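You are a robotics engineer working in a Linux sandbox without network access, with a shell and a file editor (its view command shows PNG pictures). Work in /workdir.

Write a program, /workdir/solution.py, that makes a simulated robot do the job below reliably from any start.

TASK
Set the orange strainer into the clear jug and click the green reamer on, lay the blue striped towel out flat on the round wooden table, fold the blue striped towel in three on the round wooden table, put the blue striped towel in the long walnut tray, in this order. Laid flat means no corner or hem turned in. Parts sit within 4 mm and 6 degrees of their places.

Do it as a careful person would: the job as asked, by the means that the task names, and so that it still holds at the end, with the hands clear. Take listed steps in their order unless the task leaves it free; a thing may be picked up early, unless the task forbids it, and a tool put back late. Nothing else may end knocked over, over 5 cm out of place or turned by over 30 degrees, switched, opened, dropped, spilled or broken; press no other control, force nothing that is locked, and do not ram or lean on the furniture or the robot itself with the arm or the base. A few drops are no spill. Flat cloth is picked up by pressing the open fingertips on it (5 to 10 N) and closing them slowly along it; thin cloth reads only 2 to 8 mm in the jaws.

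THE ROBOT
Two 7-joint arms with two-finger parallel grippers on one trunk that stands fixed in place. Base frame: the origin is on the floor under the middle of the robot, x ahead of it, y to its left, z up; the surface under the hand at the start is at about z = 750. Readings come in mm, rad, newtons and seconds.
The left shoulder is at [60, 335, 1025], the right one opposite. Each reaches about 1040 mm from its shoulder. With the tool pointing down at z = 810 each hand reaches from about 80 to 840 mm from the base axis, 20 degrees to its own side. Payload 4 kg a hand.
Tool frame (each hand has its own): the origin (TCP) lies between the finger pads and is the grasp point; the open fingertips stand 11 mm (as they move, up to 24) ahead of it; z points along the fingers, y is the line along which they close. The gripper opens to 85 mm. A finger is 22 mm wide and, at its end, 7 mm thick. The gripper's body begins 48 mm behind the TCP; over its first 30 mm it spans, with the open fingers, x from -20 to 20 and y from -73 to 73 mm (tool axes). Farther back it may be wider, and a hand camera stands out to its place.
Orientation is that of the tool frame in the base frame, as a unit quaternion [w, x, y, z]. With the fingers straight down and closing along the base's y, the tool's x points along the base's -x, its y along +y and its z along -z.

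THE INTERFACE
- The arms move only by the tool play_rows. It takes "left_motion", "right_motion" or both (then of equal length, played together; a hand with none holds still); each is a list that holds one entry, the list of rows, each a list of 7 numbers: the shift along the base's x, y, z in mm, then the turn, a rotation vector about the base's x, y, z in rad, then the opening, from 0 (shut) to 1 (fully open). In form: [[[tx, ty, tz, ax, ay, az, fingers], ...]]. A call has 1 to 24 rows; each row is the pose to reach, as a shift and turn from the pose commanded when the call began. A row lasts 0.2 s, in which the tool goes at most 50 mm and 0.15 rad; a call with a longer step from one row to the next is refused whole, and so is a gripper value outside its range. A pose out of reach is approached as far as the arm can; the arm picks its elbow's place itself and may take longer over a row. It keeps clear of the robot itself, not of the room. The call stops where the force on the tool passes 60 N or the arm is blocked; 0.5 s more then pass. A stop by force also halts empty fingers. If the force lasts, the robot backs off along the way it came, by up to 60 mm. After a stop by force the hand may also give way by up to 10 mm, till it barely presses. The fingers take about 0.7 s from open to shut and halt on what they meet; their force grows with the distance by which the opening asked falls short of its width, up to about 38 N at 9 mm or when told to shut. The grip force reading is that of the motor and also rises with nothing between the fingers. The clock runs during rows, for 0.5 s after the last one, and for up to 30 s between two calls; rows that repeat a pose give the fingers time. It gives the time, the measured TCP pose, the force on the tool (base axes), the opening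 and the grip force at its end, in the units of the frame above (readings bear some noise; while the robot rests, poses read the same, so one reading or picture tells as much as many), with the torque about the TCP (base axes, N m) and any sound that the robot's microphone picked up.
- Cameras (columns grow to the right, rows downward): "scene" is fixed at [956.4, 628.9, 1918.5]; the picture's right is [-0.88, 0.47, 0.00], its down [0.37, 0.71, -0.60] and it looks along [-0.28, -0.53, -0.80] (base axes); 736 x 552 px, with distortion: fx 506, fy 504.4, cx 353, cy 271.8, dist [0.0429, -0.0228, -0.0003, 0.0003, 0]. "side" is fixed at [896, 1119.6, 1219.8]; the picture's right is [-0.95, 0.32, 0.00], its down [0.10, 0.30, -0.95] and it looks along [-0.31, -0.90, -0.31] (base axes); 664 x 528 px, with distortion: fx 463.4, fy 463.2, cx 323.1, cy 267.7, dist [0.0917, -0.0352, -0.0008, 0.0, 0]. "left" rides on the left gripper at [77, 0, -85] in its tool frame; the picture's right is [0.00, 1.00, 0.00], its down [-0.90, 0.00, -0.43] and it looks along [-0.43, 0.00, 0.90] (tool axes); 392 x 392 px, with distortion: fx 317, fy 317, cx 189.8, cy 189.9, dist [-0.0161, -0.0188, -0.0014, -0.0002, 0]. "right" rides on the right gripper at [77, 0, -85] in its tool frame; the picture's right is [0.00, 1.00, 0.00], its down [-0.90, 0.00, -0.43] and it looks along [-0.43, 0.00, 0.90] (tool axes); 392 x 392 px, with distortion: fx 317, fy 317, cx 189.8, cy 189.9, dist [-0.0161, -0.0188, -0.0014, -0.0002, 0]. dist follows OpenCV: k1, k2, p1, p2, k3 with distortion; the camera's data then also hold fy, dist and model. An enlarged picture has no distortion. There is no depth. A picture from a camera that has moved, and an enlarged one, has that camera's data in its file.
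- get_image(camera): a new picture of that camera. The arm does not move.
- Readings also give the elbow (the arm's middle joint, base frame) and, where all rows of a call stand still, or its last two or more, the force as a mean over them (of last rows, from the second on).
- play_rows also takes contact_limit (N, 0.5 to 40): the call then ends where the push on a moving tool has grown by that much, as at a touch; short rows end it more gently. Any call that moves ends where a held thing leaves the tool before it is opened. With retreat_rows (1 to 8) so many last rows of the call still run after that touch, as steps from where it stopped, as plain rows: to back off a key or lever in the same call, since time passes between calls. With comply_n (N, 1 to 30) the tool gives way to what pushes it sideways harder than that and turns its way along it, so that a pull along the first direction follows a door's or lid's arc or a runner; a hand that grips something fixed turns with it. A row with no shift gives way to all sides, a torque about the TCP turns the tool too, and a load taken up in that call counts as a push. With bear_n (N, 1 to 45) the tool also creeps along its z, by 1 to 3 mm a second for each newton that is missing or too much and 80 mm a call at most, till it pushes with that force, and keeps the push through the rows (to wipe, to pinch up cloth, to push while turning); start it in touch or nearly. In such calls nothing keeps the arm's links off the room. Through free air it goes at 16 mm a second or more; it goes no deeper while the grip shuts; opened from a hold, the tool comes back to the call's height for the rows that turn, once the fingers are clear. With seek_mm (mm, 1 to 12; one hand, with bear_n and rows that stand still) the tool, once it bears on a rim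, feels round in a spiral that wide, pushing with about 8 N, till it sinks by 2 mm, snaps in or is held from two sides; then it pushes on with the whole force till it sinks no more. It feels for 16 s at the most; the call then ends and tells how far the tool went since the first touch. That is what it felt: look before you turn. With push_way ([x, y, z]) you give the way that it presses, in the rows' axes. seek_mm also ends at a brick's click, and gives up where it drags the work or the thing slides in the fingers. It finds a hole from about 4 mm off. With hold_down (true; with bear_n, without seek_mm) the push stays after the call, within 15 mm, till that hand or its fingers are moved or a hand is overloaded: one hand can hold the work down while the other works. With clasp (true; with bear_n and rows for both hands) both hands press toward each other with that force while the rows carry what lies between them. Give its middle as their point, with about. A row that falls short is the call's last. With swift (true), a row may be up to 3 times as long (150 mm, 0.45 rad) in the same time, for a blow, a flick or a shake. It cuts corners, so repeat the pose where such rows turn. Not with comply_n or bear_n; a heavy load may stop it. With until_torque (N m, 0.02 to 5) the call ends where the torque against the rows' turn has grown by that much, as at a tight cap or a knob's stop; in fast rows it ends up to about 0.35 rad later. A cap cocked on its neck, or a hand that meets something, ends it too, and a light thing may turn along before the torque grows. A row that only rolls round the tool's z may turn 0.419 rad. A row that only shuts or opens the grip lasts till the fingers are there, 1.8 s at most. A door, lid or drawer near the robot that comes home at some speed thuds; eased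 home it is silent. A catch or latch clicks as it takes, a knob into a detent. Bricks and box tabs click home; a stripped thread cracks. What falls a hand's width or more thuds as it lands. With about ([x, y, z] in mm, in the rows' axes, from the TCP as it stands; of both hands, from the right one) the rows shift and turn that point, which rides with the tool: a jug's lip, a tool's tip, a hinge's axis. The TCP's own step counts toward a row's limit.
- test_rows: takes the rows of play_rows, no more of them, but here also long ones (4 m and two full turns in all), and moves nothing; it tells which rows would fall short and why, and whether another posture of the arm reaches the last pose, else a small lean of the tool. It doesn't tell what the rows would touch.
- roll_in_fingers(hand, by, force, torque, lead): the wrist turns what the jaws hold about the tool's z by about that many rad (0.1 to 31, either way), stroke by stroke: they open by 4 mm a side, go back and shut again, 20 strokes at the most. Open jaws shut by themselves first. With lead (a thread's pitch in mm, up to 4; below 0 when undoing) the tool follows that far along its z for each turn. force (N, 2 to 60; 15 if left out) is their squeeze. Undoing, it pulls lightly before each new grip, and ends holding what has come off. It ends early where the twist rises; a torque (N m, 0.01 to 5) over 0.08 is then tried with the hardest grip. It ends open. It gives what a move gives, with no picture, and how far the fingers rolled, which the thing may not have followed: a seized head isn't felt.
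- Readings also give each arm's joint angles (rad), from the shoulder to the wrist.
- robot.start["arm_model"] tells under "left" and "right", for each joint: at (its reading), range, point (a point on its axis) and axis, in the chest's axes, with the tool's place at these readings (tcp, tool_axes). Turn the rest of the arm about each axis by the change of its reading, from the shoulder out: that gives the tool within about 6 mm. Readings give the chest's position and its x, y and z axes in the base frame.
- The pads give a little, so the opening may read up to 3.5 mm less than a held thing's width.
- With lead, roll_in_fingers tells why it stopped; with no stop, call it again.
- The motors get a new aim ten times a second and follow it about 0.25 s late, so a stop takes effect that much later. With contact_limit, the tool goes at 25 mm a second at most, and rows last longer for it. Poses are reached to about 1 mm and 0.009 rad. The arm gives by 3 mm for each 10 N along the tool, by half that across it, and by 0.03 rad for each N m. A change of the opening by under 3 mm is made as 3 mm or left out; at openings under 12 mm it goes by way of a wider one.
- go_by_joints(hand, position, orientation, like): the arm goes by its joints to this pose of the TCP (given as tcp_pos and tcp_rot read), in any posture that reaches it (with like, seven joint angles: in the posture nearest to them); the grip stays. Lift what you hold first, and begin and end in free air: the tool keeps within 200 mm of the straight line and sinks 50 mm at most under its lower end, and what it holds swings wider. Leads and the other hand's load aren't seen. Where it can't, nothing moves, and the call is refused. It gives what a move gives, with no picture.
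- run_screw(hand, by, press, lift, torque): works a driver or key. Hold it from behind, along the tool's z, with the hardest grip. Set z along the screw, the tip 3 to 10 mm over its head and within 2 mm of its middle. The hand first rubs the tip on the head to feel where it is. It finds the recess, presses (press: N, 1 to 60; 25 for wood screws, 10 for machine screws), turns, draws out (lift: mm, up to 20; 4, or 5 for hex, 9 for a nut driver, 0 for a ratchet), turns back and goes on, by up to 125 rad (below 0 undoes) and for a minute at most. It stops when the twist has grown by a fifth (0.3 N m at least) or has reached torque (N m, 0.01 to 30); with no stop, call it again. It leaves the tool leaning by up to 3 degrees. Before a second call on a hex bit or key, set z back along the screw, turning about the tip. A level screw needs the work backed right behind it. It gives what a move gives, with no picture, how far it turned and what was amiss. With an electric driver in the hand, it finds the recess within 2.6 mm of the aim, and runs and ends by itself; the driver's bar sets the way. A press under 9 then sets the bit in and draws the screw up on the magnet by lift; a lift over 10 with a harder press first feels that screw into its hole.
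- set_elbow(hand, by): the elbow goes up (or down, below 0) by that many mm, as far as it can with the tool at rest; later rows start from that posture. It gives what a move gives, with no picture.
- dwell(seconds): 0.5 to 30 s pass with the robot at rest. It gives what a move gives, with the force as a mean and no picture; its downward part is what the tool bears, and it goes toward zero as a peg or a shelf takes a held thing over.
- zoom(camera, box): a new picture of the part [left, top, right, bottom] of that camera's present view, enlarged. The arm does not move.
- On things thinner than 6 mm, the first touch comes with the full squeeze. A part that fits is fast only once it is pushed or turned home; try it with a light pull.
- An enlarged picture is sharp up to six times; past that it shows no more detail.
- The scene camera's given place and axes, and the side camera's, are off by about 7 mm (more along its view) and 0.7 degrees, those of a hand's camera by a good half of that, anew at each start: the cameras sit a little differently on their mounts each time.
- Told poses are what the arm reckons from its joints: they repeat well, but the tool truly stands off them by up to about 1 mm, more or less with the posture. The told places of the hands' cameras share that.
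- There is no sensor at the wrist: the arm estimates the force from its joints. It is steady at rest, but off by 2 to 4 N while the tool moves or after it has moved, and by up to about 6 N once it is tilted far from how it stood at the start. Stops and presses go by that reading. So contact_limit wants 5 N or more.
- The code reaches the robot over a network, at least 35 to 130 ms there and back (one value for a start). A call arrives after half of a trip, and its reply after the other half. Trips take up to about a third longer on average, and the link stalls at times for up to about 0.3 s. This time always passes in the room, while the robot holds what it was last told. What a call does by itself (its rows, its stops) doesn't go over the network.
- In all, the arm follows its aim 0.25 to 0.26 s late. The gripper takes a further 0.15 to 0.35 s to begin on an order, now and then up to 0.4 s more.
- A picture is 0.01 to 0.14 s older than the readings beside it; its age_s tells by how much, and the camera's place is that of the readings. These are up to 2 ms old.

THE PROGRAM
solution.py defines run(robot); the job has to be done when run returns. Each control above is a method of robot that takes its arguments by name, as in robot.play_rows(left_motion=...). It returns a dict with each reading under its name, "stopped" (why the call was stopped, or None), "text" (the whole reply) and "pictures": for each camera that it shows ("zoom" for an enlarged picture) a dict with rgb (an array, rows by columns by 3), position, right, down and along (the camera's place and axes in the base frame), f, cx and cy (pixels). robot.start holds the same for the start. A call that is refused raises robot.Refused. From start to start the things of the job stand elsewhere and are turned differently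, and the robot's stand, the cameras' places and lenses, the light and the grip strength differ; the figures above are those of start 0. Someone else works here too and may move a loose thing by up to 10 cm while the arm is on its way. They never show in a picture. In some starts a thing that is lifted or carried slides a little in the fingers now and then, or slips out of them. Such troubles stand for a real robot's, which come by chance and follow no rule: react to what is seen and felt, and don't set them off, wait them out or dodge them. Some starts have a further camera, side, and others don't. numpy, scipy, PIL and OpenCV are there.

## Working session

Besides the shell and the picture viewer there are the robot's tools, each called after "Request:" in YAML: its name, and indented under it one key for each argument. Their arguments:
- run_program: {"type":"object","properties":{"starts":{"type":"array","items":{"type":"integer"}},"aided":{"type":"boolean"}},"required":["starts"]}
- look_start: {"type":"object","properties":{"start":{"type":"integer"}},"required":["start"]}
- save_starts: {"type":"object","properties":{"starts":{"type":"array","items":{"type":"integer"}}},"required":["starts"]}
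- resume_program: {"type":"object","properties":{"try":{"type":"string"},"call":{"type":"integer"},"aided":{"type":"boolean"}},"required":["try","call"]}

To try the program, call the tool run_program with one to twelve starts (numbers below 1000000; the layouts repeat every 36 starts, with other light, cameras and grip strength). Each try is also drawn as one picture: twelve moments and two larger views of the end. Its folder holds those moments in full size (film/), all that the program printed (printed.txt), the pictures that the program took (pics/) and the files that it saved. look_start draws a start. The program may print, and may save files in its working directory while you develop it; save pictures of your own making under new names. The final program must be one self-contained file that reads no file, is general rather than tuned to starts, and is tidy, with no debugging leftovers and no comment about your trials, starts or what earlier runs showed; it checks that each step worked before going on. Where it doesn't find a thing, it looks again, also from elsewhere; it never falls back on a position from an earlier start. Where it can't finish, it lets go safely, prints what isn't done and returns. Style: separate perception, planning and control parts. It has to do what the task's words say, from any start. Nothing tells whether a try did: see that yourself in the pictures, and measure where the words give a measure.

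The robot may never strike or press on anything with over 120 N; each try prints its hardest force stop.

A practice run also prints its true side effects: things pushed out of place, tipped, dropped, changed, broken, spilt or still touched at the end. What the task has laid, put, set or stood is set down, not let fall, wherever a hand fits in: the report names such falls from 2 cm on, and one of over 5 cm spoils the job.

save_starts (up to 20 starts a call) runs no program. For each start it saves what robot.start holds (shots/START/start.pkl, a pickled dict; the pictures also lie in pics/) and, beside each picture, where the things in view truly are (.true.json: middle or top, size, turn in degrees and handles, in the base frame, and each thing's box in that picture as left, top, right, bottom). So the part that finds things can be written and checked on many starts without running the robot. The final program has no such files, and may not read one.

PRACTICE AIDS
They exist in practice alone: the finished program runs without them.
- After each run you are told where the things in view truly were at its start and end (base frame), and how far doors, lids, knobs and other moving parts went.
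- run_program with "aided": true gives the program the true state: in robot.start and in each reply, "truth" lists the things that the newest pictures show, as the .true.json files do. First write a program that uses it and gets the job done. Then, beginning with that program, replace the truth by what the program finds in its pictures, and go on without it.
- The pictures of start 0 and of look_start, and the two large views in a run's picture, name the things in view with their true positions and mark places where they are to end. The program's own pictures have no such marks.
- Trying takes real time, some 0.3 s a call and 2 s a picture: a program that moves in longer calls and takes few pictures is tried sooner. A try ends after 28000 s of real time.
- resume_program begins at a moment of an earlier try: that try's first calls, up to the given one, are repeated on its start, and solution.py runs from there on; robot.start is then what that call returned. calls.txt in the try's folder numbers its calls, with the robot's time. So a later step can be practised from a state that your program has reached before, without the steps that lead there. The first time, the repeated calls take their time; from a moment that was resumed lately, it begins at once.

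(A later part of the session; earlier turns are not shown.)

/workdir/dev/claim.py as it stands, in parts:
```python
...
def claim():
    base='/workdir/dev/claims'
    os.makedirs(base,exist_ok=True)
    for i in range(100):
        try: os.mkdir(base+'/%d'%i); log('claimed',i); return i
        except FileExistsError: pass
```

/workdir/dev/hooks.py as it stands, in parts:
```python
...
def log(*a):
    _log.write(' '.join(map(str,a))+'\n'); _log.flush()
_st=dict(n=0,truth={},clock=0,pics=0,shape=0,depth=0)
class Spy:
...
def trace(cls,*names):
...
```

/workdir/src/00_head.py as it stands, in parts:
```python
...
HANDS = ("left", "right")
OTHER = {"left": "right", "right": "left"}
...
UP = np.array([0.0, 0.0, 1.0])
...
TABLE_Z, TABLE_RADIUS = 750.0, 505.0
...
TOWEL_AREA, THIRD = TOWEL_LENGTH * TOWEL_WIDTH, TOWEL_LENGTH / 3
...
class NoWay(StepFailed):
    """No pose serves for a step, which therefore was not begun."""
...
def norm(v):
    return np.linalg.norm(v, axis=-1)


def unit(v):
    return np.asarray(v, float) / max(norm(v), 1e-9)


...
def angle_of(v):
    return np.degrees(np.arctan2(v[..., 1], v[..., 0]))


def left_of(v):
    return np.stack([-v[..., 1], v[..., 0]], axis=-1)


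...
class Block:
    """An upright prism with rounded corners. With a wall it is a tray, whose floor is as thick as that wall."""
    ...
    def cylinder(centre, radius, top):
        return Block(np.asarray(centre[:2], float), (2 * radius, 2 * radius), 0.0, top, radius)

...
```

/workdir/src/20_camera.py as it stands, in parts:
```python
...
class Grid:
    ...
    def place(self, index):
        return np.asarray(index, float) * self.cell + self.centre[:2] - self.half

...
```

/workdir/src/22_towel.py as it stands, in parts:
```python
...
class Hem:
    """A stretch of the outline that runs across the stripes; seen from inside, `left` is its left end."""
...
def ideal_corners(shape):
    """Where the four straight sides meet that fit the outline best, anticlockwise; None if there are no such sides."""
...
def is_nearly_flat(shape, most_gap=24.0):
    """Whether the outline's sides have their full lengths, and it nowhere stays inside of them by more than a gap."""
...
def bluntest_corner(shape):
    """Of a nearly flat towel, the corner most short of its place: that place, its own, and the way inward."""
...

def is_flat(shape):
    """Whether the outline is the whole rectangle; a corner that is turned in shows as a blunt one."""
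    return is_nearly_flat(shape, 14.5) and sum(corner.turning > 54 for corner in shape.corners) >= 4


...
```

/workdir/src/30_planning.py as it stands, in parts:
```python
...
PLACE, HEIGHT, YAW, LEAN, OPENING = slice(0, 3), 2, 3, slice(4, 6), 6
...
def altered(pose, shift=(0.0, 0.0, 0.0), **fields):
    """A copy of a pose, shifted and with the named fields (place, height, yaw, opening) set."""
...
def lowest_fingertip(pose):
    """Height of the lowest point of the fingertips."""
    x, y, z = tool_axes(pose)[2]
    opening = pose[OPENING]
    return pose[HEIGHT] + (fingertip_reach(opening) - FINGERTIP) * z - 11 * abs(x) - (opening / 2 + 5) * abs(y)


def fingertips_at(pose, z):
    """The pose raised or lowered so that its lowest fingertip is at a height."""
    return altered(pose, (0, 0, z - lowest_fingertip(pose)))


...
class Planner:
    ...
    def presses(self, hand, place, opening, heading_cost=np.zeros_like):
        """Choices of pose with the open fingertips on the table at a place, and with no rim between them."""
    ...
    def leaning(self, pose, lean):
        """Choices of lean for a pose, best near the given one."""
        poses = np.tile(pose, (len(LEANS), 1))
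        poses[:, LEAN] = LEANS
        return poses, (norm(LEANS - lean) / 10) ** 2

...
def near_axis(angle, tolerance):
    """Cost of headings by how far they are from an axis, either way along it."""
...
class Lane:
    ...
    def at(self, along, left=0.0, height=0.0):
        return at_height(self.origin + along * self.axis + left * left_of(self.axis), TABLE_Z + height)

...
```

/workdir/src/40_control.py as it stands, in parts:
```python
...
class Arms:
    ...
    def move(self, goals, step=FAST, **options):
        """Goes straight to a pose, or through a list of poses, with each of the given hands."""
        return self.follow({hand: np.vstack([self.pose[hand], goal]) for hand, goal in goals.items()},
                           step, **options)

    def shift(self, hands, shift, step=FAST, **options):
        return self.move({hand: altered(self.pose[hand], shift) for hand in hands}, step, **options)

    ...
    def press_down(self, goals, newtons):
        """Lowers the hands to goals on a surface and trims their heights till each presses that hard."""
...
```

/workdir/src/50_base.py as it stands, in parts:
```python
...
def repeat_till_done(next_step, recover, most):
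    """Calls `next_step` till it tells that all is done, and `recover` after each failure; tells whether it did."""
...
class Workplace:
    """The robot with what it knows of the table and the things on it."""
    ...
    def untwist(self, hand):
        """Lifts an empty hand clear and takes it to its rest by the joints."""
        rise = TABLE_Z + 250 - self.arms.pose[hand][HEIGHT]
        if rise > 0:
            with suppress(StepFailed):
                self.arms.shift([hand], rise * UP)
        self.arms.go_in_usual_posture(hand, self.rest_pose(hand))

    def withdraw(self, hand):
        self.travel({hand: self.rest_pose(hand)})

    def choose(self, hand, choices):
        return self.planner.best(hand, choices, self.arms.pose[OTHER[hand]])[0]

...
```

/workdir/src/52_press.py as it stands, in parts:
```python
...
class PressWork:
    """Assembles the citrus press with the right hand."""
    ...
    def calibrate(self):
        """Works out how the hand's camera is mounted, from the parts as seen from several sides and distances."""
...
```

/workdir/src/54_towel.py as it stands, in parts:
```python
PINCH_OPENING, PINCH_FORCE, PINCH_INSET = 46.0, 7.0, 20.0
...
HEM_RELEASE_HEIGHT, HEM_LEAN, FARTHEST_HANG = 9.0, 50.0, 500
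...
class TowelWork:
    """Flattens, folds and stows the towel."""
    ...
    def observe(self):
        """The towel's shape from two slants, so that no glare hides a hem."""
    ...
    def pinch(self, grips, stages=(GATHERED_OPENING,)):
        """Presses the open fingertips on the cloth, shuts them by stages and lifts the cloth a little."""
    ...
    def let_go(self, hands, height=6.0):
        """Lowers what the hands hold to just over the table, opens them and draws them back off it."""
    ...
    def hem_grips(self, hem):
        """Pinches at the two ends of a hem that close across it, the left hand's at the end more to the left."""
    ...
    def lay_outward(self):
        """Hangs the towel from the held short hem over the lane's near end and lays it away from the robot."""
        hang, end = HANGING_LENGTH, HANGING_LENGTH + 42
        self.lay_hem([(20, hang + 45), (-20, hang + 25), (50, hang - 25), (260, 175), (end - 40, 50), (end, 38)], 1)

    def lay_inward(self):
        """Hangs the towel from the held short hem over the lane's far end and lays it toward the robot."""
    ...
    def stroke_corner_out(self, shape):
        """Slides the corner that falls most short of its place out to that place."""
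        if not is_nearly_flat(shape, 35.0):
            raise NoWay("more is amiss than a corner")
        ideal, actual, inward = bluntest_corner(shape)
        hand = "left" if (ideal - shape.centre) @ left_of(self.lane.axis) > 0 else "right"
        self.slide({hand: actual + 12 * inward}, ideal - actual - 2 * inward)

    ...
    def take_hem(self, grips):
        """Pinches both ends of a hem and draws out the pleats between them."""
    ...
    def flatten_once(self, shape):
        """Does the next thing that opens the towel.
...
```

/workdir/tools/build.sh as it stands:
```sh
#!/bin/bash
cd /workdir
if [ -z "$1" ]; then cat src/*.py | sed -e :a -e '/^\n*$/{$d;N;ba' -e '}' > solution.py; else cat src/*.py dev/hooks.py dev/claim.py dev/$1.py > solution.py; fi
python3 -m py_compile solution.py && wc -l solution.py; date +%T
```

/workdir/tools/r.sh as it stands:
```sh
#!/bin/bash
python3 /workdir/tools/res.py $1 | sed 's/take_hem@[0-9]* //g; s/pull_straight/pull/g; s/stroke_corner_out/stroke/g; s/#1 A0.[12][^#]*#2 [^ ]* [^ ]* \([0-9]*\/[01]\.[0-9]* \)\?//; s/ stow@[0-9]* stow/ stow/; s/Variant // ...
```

```bash
cd /workdir; tools/r.sh 072 700; cat dev/t10.py; cat tools/res.py; cat tools/crops.py
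```

```text
072_start0 b #3 A0.946 448x296 q433x286/10/78 S271,434,291,440 772/0.97 pull@56 #4 A0.962 450x296 q443x294/25/0 S289,442,281,443 764/0.99 #5 A0.967 448x296 q442x294/10/70 S289,442,281,443 764/0.99 STOP DONE 0 164.9
072_start1 b #3 A0.889 419x302 q395x294/6/73 772/0.89 pull@57 #4 A0.892 421x302 q394x295/10/44 770/0.90 #5 A0.882 421x300 q394x295/10/53 770/0.90 #6 A0.888 420x302 q394x294/11/42 770/0.90 STOP DONE 0 172.2
072_start2 a #3 A0.914 420x299 q413x296/9/52 S282,386,291,381 767/0.93 pull@54 #4 A0.910 421x298 q414x294/8/71 S281,386,291,383 767/0.93 STOP DONE 0 163.2
072_start3 a #3 A0.896 416x296 q409x293/4/74 759/0.93 pull@54 #4 A0.893 416x296 q407x293/5/75 758/0.93 STOP DONE 0 160.7
072_start4 a #3 A0.876 407x300 q400x294/9/60 774/0.88 pull@55 #4 A0.877 417x299 q401x294/12/54 771/0.88 STOP DONE 0 159.7
072_start7 c #3 A0.857 400x298 q386x292/6/0 773/0.87 #4 A0.851 398x298 q386x292/6/69 773/0.87 lay_inward@68 #5 A0.890 416x299 q405x292/12/72 774/0.91 STOP DONE 0 196.9
072_start12 c #3 A0.844 393x298 q381x295/7/72 776/0.86 lay_inward@65 #4 A0.969 447x299 q440x293/9/63 S290,432,289,438 765/0.99 STOP DONE 0 187.5
072_start13 a #3 A0.978 453x299 q442x294/23/49 S267,409,291,433 767/0.99 pull@58 lay_inward@64 #4 A0.909 419x300 q412x296/26/52 S270,361,284,374 769/0.93 STOP DONE 0 195.8
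072_start16 c #3 A0.896 410x301 q403x296/7/0 783/0.89 #4 A0.885 405x300 q397x297/17/49 783/0.89 pull@61 lay_inward@69 #5 A0.982 451x303 q443x293/14/66 S290,431,290,428 766/0.99 STOP DONE 0 199.4
072_start24 c #3 A0.891 420x294 q413x290/5/76 767/0.92 pull@57 #4 A0.899 426x296 q415x290/10/0 766/0.92 #5 A0.891 419x295 q412x289/10/76 766/0.92 #6 A0.896 419x297 q412x290/10/0 766/0.92 STOP DONE 0 175.9
072_start29 b #3 A0.876 413x293 q409x284/5/68 766/0.93 pull@56 #4 A0.878 414x292 q407x288/5/80 765/0.93 STOP DONE 0 161.5
072_start35 b #3 A0.911 426x298 q405x295/6/72 S289,400,292,363 768/0.93 pull@57 lay_inward@63 #4 A0.982 452x302 q445x293/11/69 S290,427,288,438 766/1.00 STOP DONE 0 201.2
VARIANTS=['flip','redo']
def run(robot):
    robot=Spy(robot); v=claim(); V=VARIANTS[v%len(VARIANTS)]; log('Variant',V)
    w=Workplace(robot)
    for h in HANDS: w.untwist(h)
    truth_into(w)
    tw=TowelWork(w); log('lane',tw.lane.origin-w.table_centre,tw.lane.angle)
    if V=='flip':
        def first():
            del tw.lay_inward; tw.lay_outward(); tw.touch_ups=[]
        tw.lay_inward=first
    else:
        TowelShape.has_seam=lambda S: (tw.folds==1 and tw.stowings>0) or _hs(S)
    def step():
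        if _st['clock']>(480 if V=='flip' else 760):
            tw.observe(); log('STOP'); return True
        return tw.next_step()
    repeat_till_done(step,tw.put_down_what_is_held,40); log('DONE',tw.done,_st['clock'])
def truth_into(w):
    T=_st['truth']; C=np.array(T['round wooden table']['top'])[:2]; w.table_centre=C
    keep={'walnut tray':Block(C+[-112,-275],(370.,220.),0,775,wall=5),'press tray':Block(C+[-177,280],(180.,180.),0,762,wall=4),
        'jug':Block.cylinder(C+[-217,240],32,830),'reamer':Block.cylinder(C+[-217,240],15,860)}
    w.planner.obstacles=dict(keep); PressWork(w).calibrate(); w.planner.obstacles=keep
    return w
# compact view of a batch: printed + key log lines
import sys,glob,re
for d in sorted(glob.glob('/workdir/runs/%s_*'%sys.argv[1]),key=lambda d:int(d.split('start')[1])):
    L=open(d+'/log.txt').read().split('\n')
    ev=[]
    for l in L:
        if l.startswith('>> '):
            n=l.split()[1]
            if n not in ('locate','release','pinch','let_go','calibrate','spread','take_trailing_corner'): ev.append(n+'@'+l.split()[3])
        elif l.startswith('FAILED'): ev.append('<'+l[7:70]+'>')
        elif 'first touch' in l: ev.append('bear'+re.search(r'touch: (\[.*?\])',l).group(1))
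        elif l.startswith('## shape'): ev.append('#'+' '.join(l.split()[2:6 if float(l.split()[3][1:])>0.8 else 5])+(' '+re.search(r' (d0\.\d+S?)',l).group(1) if ' d0.' in l and 0.27<float(l.split()[3][1:])<0.42 and len(ev)>6 else '')+(' '+l.split()[-3] if ' S' in l and float(l.split()[3][1:])>0.9 else '')+(' '+l.split()[-2][3:]+'/'+l.split()[-1][4:] if 'open' in l else ''))
        elif l and l[0].isupper(): ev.append(l[:100])
        if 'heard' in l: ev.append('*'+l.split('heard:')[1][:14].strip())
    print(d.split('/')[-1],' '.join(ev))
# crops.py cols height run_dir:shapeNo ... : whole towel crops -> view/e.jpg
import sys,glob,cv2,numpy as np
cols,H=int(sys.argv[1]),int(sys.argv[2]); ims=[]
for d in sys.argv[3:]:
    d,_,k=d.partition(':'); d='/workdir/runs/'+d.replace('_','_start'); fs=sorted(glob.glob(d+'/shape*.jpg'))
    if not fs: continue
    for k in (k or '0').split(','):
        k=int(k); f=fs[k-1]; im=cv2.imread(f)
        y=((im[...,2]>200)&(im[...,1]>200)&(im[...,0]<110)); y[:70]=0; p=np.argwhere(y)
        lo,hi=(p.min(0),p.max(0)) if len(p) else (np.zeros(2,int),np.array(im.shape[:2])); c=(lo+hi)//2+400; r=int(max(hi-lo)/2+22)
        t=cv2.resize(np.pad(im,((400,400),(400,400),(0,0)))[c[0]-r:c[0]+r,c[1]-r:c[1]+r],(H,H),interpolation=cv2.INTER_AREA)
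        cv2.putText(t,d.split('/')[-1].replace('start','')+' #'+f[-6:-4],(3,14),0,0.5,(0,255,255),1); ims.append(t)
while len(ims)%cols: ims.append(np.zeros_like(ims[0]))
cv2.imwrite('/workdir/view/e.jpg',np.vstack([np.hstack(ims[i:i+cols]) for i in range(0,len(ims),cols)]))
```

```bash
cd /workdir; ls runs | cut -d_ -f1 | uniq -c | tail -22 | tr '\n' ' '; tools/r.sh 071 1100; cat tools/folds.py | head -30
```

```text
      8 051       8 052       1 053       1 054       1 055       1 056      10 057      12 058      12 059      12 060      12 061       1 062       1 063       1 064       1 065      12 066      12 067       1 068       1 069       1 070      12 071      12 072 071_start0 flip lay_outward@40 #3 A0.896 417x297 q407x292/8/69 766/0.93 lay_inward@58 #4 A0.867 400x298 q395x292/4/78 768/0.90 lay_outward@76 #5 A0.969 446x298 q440x295/7/71 S289,437,291,434 764/0.99 fold@88 #6 A0.332 157x312 d0.000 767/0.35 stow@103 #7 A0.329 159x312 d0.000 776/0.35 DONE 3 326.4
071_start1 redo lay_inward@41 #3 A0.972 450x299 q443x292/7/62 S289,435,291,440 761/0.99 fold@52 #4 A0.354 163x304 d0.000 769/0.37 stow@67 #5 A0.324 157x300 d0.000 785/0.35 draw_out@100 <the towel is not in view> #6 A0.280 184x291 d0.000 783/0.30 #7 A0.286 184x291 d0.000 783/0.30 draw_out@128 #8 A0.159 218x135 789/0.42 draw_out@139 #9 A0.139 204x118 786/0.38 draw_out@149 #10 A0.136 217x116 784/0.38 lay_doubled@164 find_other_end@170 #11 A0.223 254x185 790/0.55 <the other end of the short hem was not found> #12 A0.512 476x239 779/0.58 #13 A0.554 498x245 779/0.58 draw_out@194 #14 A0.156 240x152 783/0.43 draw_out@204 #15 A0.178 247x164 782/0.45 draw_out@214 #16 A0.166 236x152 782/0.43 lay_doubled@230 find_other_end@237 #17 A0.209 225x195 789/0.52 lay_outward@248 #18 A0.925 440x297 q413x292/11/67 S274,416,290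,430 779/0.94 pull@259 #19 A0.966 448x296 q442x293/8/76 S285,437,289,439 762/0.98 #20 A0.965 450x296 q442x292/8/69 S285,437,289,439 762/0.98 fold@271 #21 A0.340 158x306 d0.000 773/0.36 stow@286 #22 A0.318 156x296 d0.000 778/0.34 DONE 3 761.2
071_start2 flip lay_outward@41 #3 A0.876 411x300 q391x287/9/76 780/0.88 lay_inward@58 #4 A0.904 417x301 q410x295/9/65 S286,380,287,368 767/0.92 pull@69 #5 A0.905 419x299 q409x295/6/69 S286,385,287,370 766/0.92 stroke@77 lay_outward@84 #6 A0.946 442x300 q425x294/27/48 S274,424,291,412 767/0.96 pull@95 #7 A0.973 449x301 q445x294/20/38 S279,433,292,437 761/0.99 #8 A0.969 449x301 q445x294/24/52 S279,433,292,437 761/0.99 stroke@108 #9 A0.968 448x302 q438x296/18/0 S285,433,294,429 766/0.98 #10 A0.963 448x302 q437x294/22/47 S285,433,294,429 766/0.98 lay_outward@130 #11 A0.957 442x301 q427x297/21/43 S276,432,295,421 767/0.97 pull@141 #12 A0.982 449x301 q446x295/14/52 S278,440,296,438 762/0.99 stroke@150 #13 A0.974 447x302 q435x296/14/0 S281,442,295,430 764/1.00 #14 A0.967 447x301 q437x292/16/47 S281,442,295,430 764/1.00 lay_outward@170 #15 A0.960 441x300 q429x298/9/54 S282,436,295,420 766/0.98 pull@181 #16 A0.986 448x302 q444x297/7/57 S284,443,297,435 761/0.99 fold@189 #17 A0.345 159x308 d0.000 780/0.36 STOP DONE 1 508.6
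071_start3 flip lay_outward@40 #3 A0.849 410x301 q388x276/10/76 780/0.84 lay_inward@58 #4 A0.863 399x300 q388x295/12/78 777/0.88 lay_outward@75 #5 A0.977 448x300 q441x297/6/74 S294,438,289,435 762/0.99 fold@86 #6 A0.333 155x313 d0.000 768/0.36 stow@103 #7 A0.337 157x319 d0.000 775/0.35 DONE 3 326.4
071_start4 flip lay_outward@42 #3 A0.914 421x300 q415x295/6/73 S282,376,292,388 771/0.92 lay_inward@61 #4 A0.985 451x301 q447x296/13/64 S286,434,290,429 763/0.99 fold@72 #5 A0.332 160x302 d0.000 768/0.35 stow@87 #6 A0.309 158x288 d0.005 796/0.32 DONE 3 282.4
071_start7 flip lay_outward@40 #3 A0.903 420x298 q414x291/6/72 S287,384,291,384 763/0.92 lay_inward@58 #4 A0.885 418x298 q397x294/8/73 775/0.91 pull@69 #5 A0.889 418x298 q395x295/14/58 773/0.91 stroke@77 lay_outward@83 #6 A0.932 441x300 q433x290/22/53 S270,396,291,430 784/0.93 pull@93 #7 A0.947 448x298 q441x293/35/53 S276,413,292,439 778/0.96 #8 A0.942 449x295 q445x290/20/57 S276,413,292,439 778/0.96 stroke@106 #9 A0.945 447x300 q443x291/28/41 S282,416,294,435 779/0.95 #10 A0.938 447x296 q444x291/20/58 S282,416,294,435 779/0.95 lay_inward@126 #11 A0.834 387x299 q382x290/14/60 779/0.86 lay_outward@144 #12 A0.882 406x304 q400x294/7/70 767/0.90 pull@154 #13 A0.884 408x303 q399x296/9/0 766/0.90 #14 A0.883 410x303 q402x295/11/56 766/0.90 stroke@167 lay_inward@174 #15 A0.962 445x301 q441x295/18/67 S275,415,289,425 766/0.98 pull@185 #16 A0.977 448x300 q445x296/16/60 S275,427,292,436 764/1.00 stroke@196 #17 A0.980 448x302 q443x296/15/57 S279,427,292,432 764/1.00 STOP DONE 0 489.7
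071_start12 redo lay_inward@40 #3 A0.969 446x298 q441x295/11/70 S290,430,293,438 769/0.98 fold@50 #4 A0.323 154x308 d0.000 779/0.35 stow@67 #5 A0.334 162x306 d0.000 774/0.35 draw_out@98 #6 A0.075 106x163 789/0.32 draw_out@108 #7 A0.091 120x164 785/0.33 draw_out@118 #8 A0.090 123x166 785/0.34 <the towel has not come open> #9 A0.309 176x352 d0.897 784/0.35 #10 A0.331 176x386 d0.949 784/0.35 draw_out@148 #11 A0.127 122x235 782/0.30 draw_out@158 #12 A0.129 244x121 784/0.31 draw_out@168 #13 A0.137 124x254 791/0.29 lay_doubled@184 find_other_end@190 #14 A0.121 257x143 798/0.44 lay_outward@202 #15 A0.775 422x297 780/0.79 lay_inward@223 #16 A0.962 445x300 q439x293/11/53 S288,435,281,429 764/0.98 pull@234 #17 A0.967 451x298 q442x294/8/54 S288,441,282,432 762/0.98 stroke@244 #18 A0.970 447x300 q440x294/9/44 S288,439,285,431 762/0.99 lay_inward@260 #19 A0.947 440x301 q435x294/29/62 S289,430,270,405 765/0.96 pull@271 #20 A0.967 450x297 q441x294/7/53 S289,441,283,433 761/0.99 stroke@280 #21 A0.974 448x300 q440x295/8/48 S289,438,286,434 762/1.00 lay_inward@296 #22 A0.943 442x298 q411x296/17/53 S29
071_start13 redo lay_inward@39 #3 A0.965 446x301 q433x297/11/53 S286,428,293,434 772/0.98 pull@49 #4 A0.971 451x299 q441x294/7/63 S287,440,290,440 761/0.99 fold@59 #5 A0.311 146x309 d0.007S 776/0.33 draw_out@83 #6 A0.033 34x190 805/0.28 draw_out@93 #7 A0.040 212x33 800/0.29 draw_out@103 #8 A0.040 215x33 795/0.29 <the towel has not come open> #9 A0.293 359x173 d0.901 796/0.30 #10 A0.291 361x173 d0.912 796/0.30 draw_out@133 #11 A0.218 268x170 793/0.47 lay_doubled@149 find_other_end@156 #12 A0.182 258x174 803/0.50 lay_outward@167 #13 A0.834 411x300 q376x294/35/55 785/0.85 lay_outward@188 #14 A0.927 429x303 q421x295/26/59 S265,417,291,407 771/0.94 pull@199 #15 A0.977 450x301 q445x296/23/53 S272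,437,291,429 767/0.99 #16 A0.974 451x301 q445x296/26/65 S272,437,291,429 767/0.99 #17 A0.976 451x300 q445x296/25/56 S272,437,291,429 767/0.99 stroke@217 #18 A0.969 449x303 q441x293/11/49 S284,442,291,425 766/0.99 #19 A0.962 450x302 q441x289/13/62 S284,442,291,425 766/0.99 fold@229 #20 A0.323 158x304 d0.000 774/0.34 stow@247 #21 A0.337 161x328 d0.008 783/0.36 DONE 3 685.5
071_start16 redo lay_inward@42 #3 A0.985 449x300 q445x295/8/73 S291,430,293,436 768/0.97 fold@52 #4 A0.334 151x312 d0.001 782/0.35 stow@69 #5 A0.326 155x301 d0.000 776/0.36 draw_out@100 #6 A0.083 169x106 798/0.31 draw_out@110 #7 A0.073 191x82 796/0.26 draw_out@120 #8 A0.090 217x81 790/0.30 <the towel has not come open> #9 A0.287 335x174 d0.834 790/0.30 #10 A0.291 349x175 d0.754 790/0.30 draw_out@150 #11 A0.275 260x220 d0.864 799/0.56 lay_doubled@167 find_other_end@173 #12 A0.155 307x159 799/0.54 <the left hand finds no way to [ 625. -501.  755.]> #13 A0.505 459x224 780/0.54 #14 A0.533 480x238 780/0.54 draw_out@197 #15 A0.233 260x159 791/0.44 draw_out@207 #16 A0.269 250x187 790/0.46 draw_out@217 #17 A0.288 236x214 791/0.48 lay_doubled@233 find_other_end@239 #18 A0.108 210x130 798/0.49 <the other end of the short hem was not found> #19 A0.463 444x213 783/0.51 #20 A0.502 485x209 783/0.51 draw_out@263 #21 A0.169 259x127 797/0.36 lay_doubled@278 find_other_end@285 #22 A0.196 248x155 807/0.52 <the other end of the short hem was not found> #23 A0.493 450x226 780/0.54 #24 A0.529 482x230 780/
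071_start24 redo lay_inward@40 #3 A0.945 438x298 q430x294/13/68 S283,431,292,433 763/0.98 pull@51 #4 A0.959 446x296 q439x293/7/68 S288,440,291,443 760/0.99 fold@59 #5 A0.327 155x307 d0.000 768/0.35 stow@77 #6 A0.341 159x326 d0.000 776/0.36 draw_out@108 <the towel is not in view> #7 A0.316 161x307 d0.020 780/0.36 #8 A0.342 161x322 d0.000 780/0.36 draw_out@136 #9 A0.069 102x141 795/0.28 draw_out@146 #10 A0.074 142x106 796/0.29 draw_out@156 #11 A0.073 106x146 796/0.30 <the towel has not come open> #12 A0.282 353x153 d0.688 796/0.31 #13 A0.290 368x151 d0.622 796/0.31 draw_out@185 #14 A0.155 201x158 792/0.42 lay_doubled@200 find_other_end@206 #15 A0.157 180x288 795/0.54 lay_outward@217 #16 A0.884 426x295 q410x288/10/55 780/0.90 pull@228 #17 A0.950 447x296 q439x290/8/59 S288,445,292,439 760/0.98 fold@237 #18 A0.323 155x308 d0.000 769/0.36 stow@255 #19 A0.367 210x340 d0.020 786/0.39 draw_out@286 <the towel is not in view> #20 A0.277 172x310 d0.551 791/0.30 #21 A0.274 167x329 d0.633 791/0.30 STOP DONE 0 775.9
071_start29 flip lay_outward@42 #3 A0.846 393x304 q380x293/6/76 780/0.86 lay_inward@61 #4 A0.979 451x300 q448x295/15/60 S277,424,291,433 778/0.99 pull@72 #5 A0.982 452x300 q448x294/16/56 S276,428,290,440 771/1.00 stroke@80 #6 A0.989 452x301 q448x297/13/64 S282,428,290,441 771/1.00 fold@88 #7 A0.352 162x306 d0.004 774/0.36 stow@103 #8 A0.347 158x320 d0.000 782/0.36 DONE 3 315.4
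071_start35 redo lay_inward@43 #3 A0.972 450x298 q443x294/18/57 S287,429,261,420 772/0.99 pull@53 #4 A0.973 451x298 q446x293/20/60 S289,433,259,418 771/0.99 stroke@62 #5 A0.977 450x301 q445x294/19/56 S288,432,266,419 771/0.99 lay_outward@78 #6 A0.937 446x301 q434x290/22/0 S293,425,263,423 769/0.95 #7 A0.940 446x300 q434x291/20/60 S293,425,263,423 769/0.95 pull@93 #8 A0.945 451x299 q439x291/31/0 S294,442,272,434 768/0.98 #9 A0.960 454x300 q441x291/15/53 S294,442,272,434 768/0.98 stroke@105 #10 A0.957 450x300 q444x296/30/0 S295,441,288,440 765/0.99 #11 A0.971 452x301 q446x297/17/62 S295,441,288,440 765/0.99 lay_outward@125 #12 A0.965 446x300 q434x293/22/40 S296,439,269,436 766/0.98 pull@136 #13 A0.982 450x301 q445x295/16/0 S296,443,280,439 765/1.00 stroke@146 #14 A0.983 451x301 q444x297/15/0 S296,441,282,439 765/1.00 lay_outward@160 #15 A0.897 416x300 q396x297/22/47 772/0.90 lay_outward@179 #16 A0.851 399x301 q388x295/21/53 771/0.87 draw_out@197 #17 A0.130 220x122 794/0.32 draw_out@206 #18 A0.123 217x118 792/0.33 draw_out@216 #19 A0.154 228x142 790/0.35 lay_doubled@232 find_other_end@2
import glob,re,sys,json,numpy as np
args=[]
for d in sorted(sum([glob.glob('/workdir/runs/%s_*'%b) for b in sys.argv[1:]],[])):
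    L=open(d+'/log.txt').read().split('\n')
    for i,l in enumerate(L):
        if l.startswith('>> fold'):
            b=[x for x in L[:i] if x.startswith('## shape')][-1]; a=[x for x in L[i:] if x.startswith('## shape')]
            prev=[x.split()[1] for x in L[:i] if x.startswith('>> ') and x.split()[1] in('pull_straight','lay_inward','lay_outward','stroke_corner_out')][-2:]
            if not a: continue
            a=a[0]; f=lambda s:' '.join(s.split()[3:6])+' '+s.split()[-2]
            print(d.split('/')[-1],prev,f(b),'->',f(a)); args.append(d.split('/')[-1].replace('start','')+':'+a.split()[2])
print(' '.join(args))
```

```bash
cd /workdir; python3 tools/crops.py 5 330 071_2:7,10,12,14,16 071_35:4,5,7,11,14 071_13:15,18,19 071_29:5,6
```

```text
(no output)
```

View /workdir/view/e.jpg

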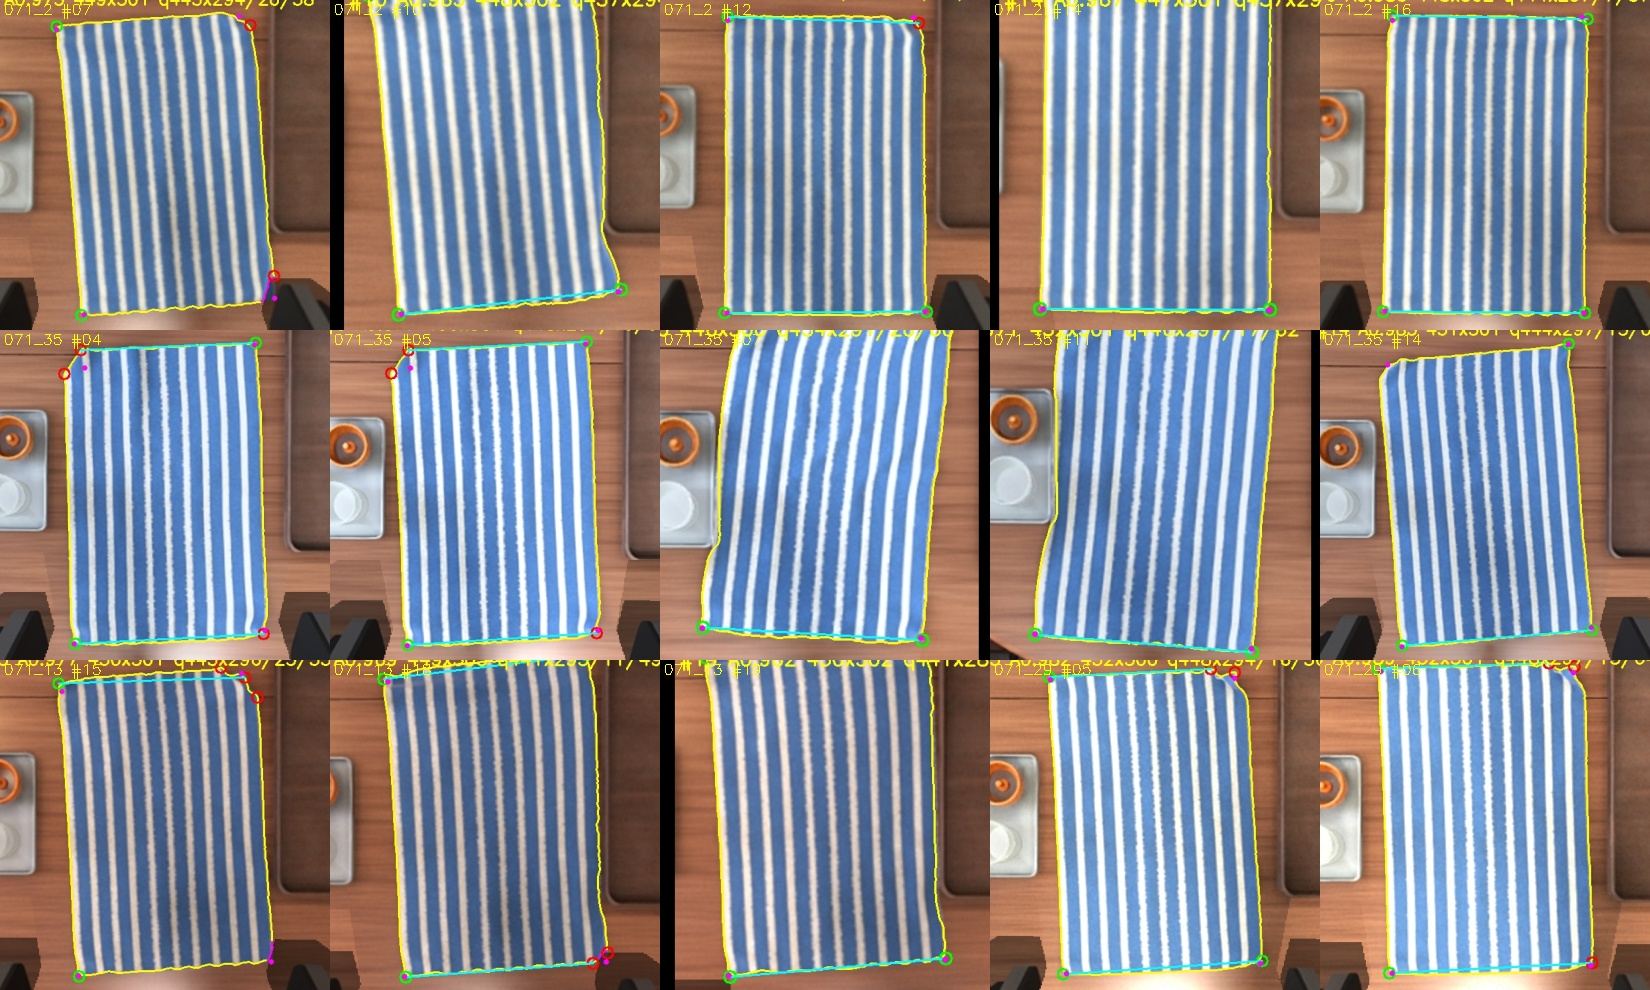

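```bash
cd /workdir; cp -r src src_bak_0335; python3 - <<'E'
import re
p='src/22_towel.py'; s=open(p).read()
s=s.replace('''def is_flat(shape):''','''def ideal_hem(shape, near):
    """Of a nearly flat towel, the short hem nearest to a place, as it would lie with both corners open."""
    corners = ideal_corners(shape)
    first, second = min((corners[[3, 0]], corners[[1, 2]]), key=lambda ends: norm(ends.mean(axis=0) - near))
    inward = unit(left_of(second - first))
    return Hem(first, second, inward, inward, norm(second - first), 2, 0.0)


def is_flat(shape):''')
open(p,'w').write(s)
E
cat > dev/t12.py <<'E'
VARIANTS=['lean','drag','unpinch']
def lift_corner(self,shape,V):
    if not is_nearly_flat(shape, 45.0): raise NoWay('more amiss')
    ideal, actual, inward = bluntest_corner(shape)
    hand = "left" if (ideal - shape.centre) @ left_of(self.lane.axis) > 0 else "right"
    gap=norm(actual-ideal)
    spot = ideal + (2*gap + 32) * inward
    self.place.withdraw(OTHER[hand])
    grip = self.place.choose(hand, self.planner.presses(hand, spot, PINCH_OPENING, near_axis(angle_of(inward) + 90, 20)))
    log('   lift',hand,'gap %.0f'%gap,'ideal',ideal,'grip',grip,'inward %.0f'%angle_of(inward))
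    self.pinch({hand: grip})
    pose = self.arms.pose[hand]; rise=2*gap-10
    if V=='drag':
        self.arms.move({hand:[altered(pose,(*(8*inward),rise)),altered(pose,(*(8*inward),rise)),altered(pose,(*(25*inward),rise-30)),altered(pose,(*(45*inward),-12)),altered(pose,(0,0,-16))]},12)
    else:
        leaned = self.place.choose(hand, self.planner.leaning(altered(pose, (*(8*inward),rise)), -45 * inward))
        log('   leaned',leaned)
        self.arms.move({hand:[altered(pose,(*(8*inward),rise)),leaned]},20)
        if V=='lean':
            return self.let_go([hand],HEM_RELEASE_HEIGHT)
        low=fingertips_at(altered(leaned,place=pose[PLACE]),TABLE_Z+9)
        self.arms.move({hand:[low,fingertips_at(pose,TABLE_Z+9)]},12)
    self.arms.press_down({hand:fingertips_at(self.arms.pose[hand],TABLE_Z+3)},4)
    for opening in (14,26,38,50):
        p=self.arms.pose[hand]
        self.arms.move({hand:fingertips_at(altered(p,opening=opening),lowest_fingertip(p))})
    self.arms.shift([hand],40*UP,20)
TowelWork.lift_corner=lift_corner
trace(TowelWork,'lift_corner')
def run(robot):
    robot=Spy(robot); v=claim(); V=VARIANTS[v%len(VARIANTS)]; log('Variant',V)
    w=Workplace(robot)
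    for h in HANDS: w.untwist(h)
    truth_into(w)
    tw=TowelWork(w); log('lane',tw.lane.origin-w.table_centre,tw.lane.angle)
    fixes=[]
    def step():
        shape=tw.observe(); tw.expected=tw.lane.at(200)
        if _st['clock']>400: log('STOP'); return True
        flat=is_flat(shape)
        if flat: log('FLAT')
        if not flat and len(tw.touch_ups)==2 and shape.area>0.87*TOWEL_AREA:
            with suppress(NoWay):
                tw.touch_ups.pop(0)(shape); fixes[:]=['lift','stroke','stroke','lift','stroke']; return False
        if is_nearly_flat(shape,45.0):
            while not flat and fixes:
                f=fixes.pop(0)
                try:
                    tw.lift_corner(shape,V) if f=='lift' else tw.stroke_corner_out(shape)
                    return False
                except NoWay as e: log('Noway',e)
            fixes[:]=[]
            hem=ideal_hem(shape,tw.lane.at(450)[:2] if flat else bluntest_corner(shape)[0])
            with suppress(NoWay):
                tw.take_hem(tw.hem_grips(hem))
                tw.lay_outward() if hem.inward@tw.lane.axis<0 else tw.lay_inward()
                return False
        tw.touch_ups=[]; tw.flatten_once(shape); return False
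    repeat_till_done(step,tw.put_down_what_is_held,60); log('DONE',tw.done,_st['clock'])
def truth_into(w):
    T=_st['truth']; C=np.array(T['round wooden table']['top'])[:2]; w.table_centre=C
    keep={'walnut tray':Block(C+[-112,-275],(370.,220.),0,775,wall=5),'press tray':Block(C+[-177,280],(180.,180.),0,762,wall=4),
        'jug':Block.cylinder(C+[-217,240],32,830),'reamer':Block.cylinder(C+[-217,240],15,860)}
    w.planner.obstacles=dict(keep); PressWork(w).calibrate(); w.planner.obstacles=keep
    return w
E
grep -n "def fingertip_reach" -A6 src/*.py; rm -rf dev/claims; tools/build.sh t12
```

```text
src/20_camera.py:60:def fingertip_reach(opening):
src/20_camera.py-61-    """How far the fingertips stand ahead of the TCP at an opening."""
src/20_camera.py-62-    return np.interp(opening, [0, 20, 40, 60, 75, 85], [24.3, 23.8, 22.0, 18.6, 14.7, 11.0])
src/20_camera.py-63-
src/20_camera.py-64-
src/20_camera.py-65-@dataclass
src/20_camera.py-66-class Grid:
2130 solution.py
03:33:17
```

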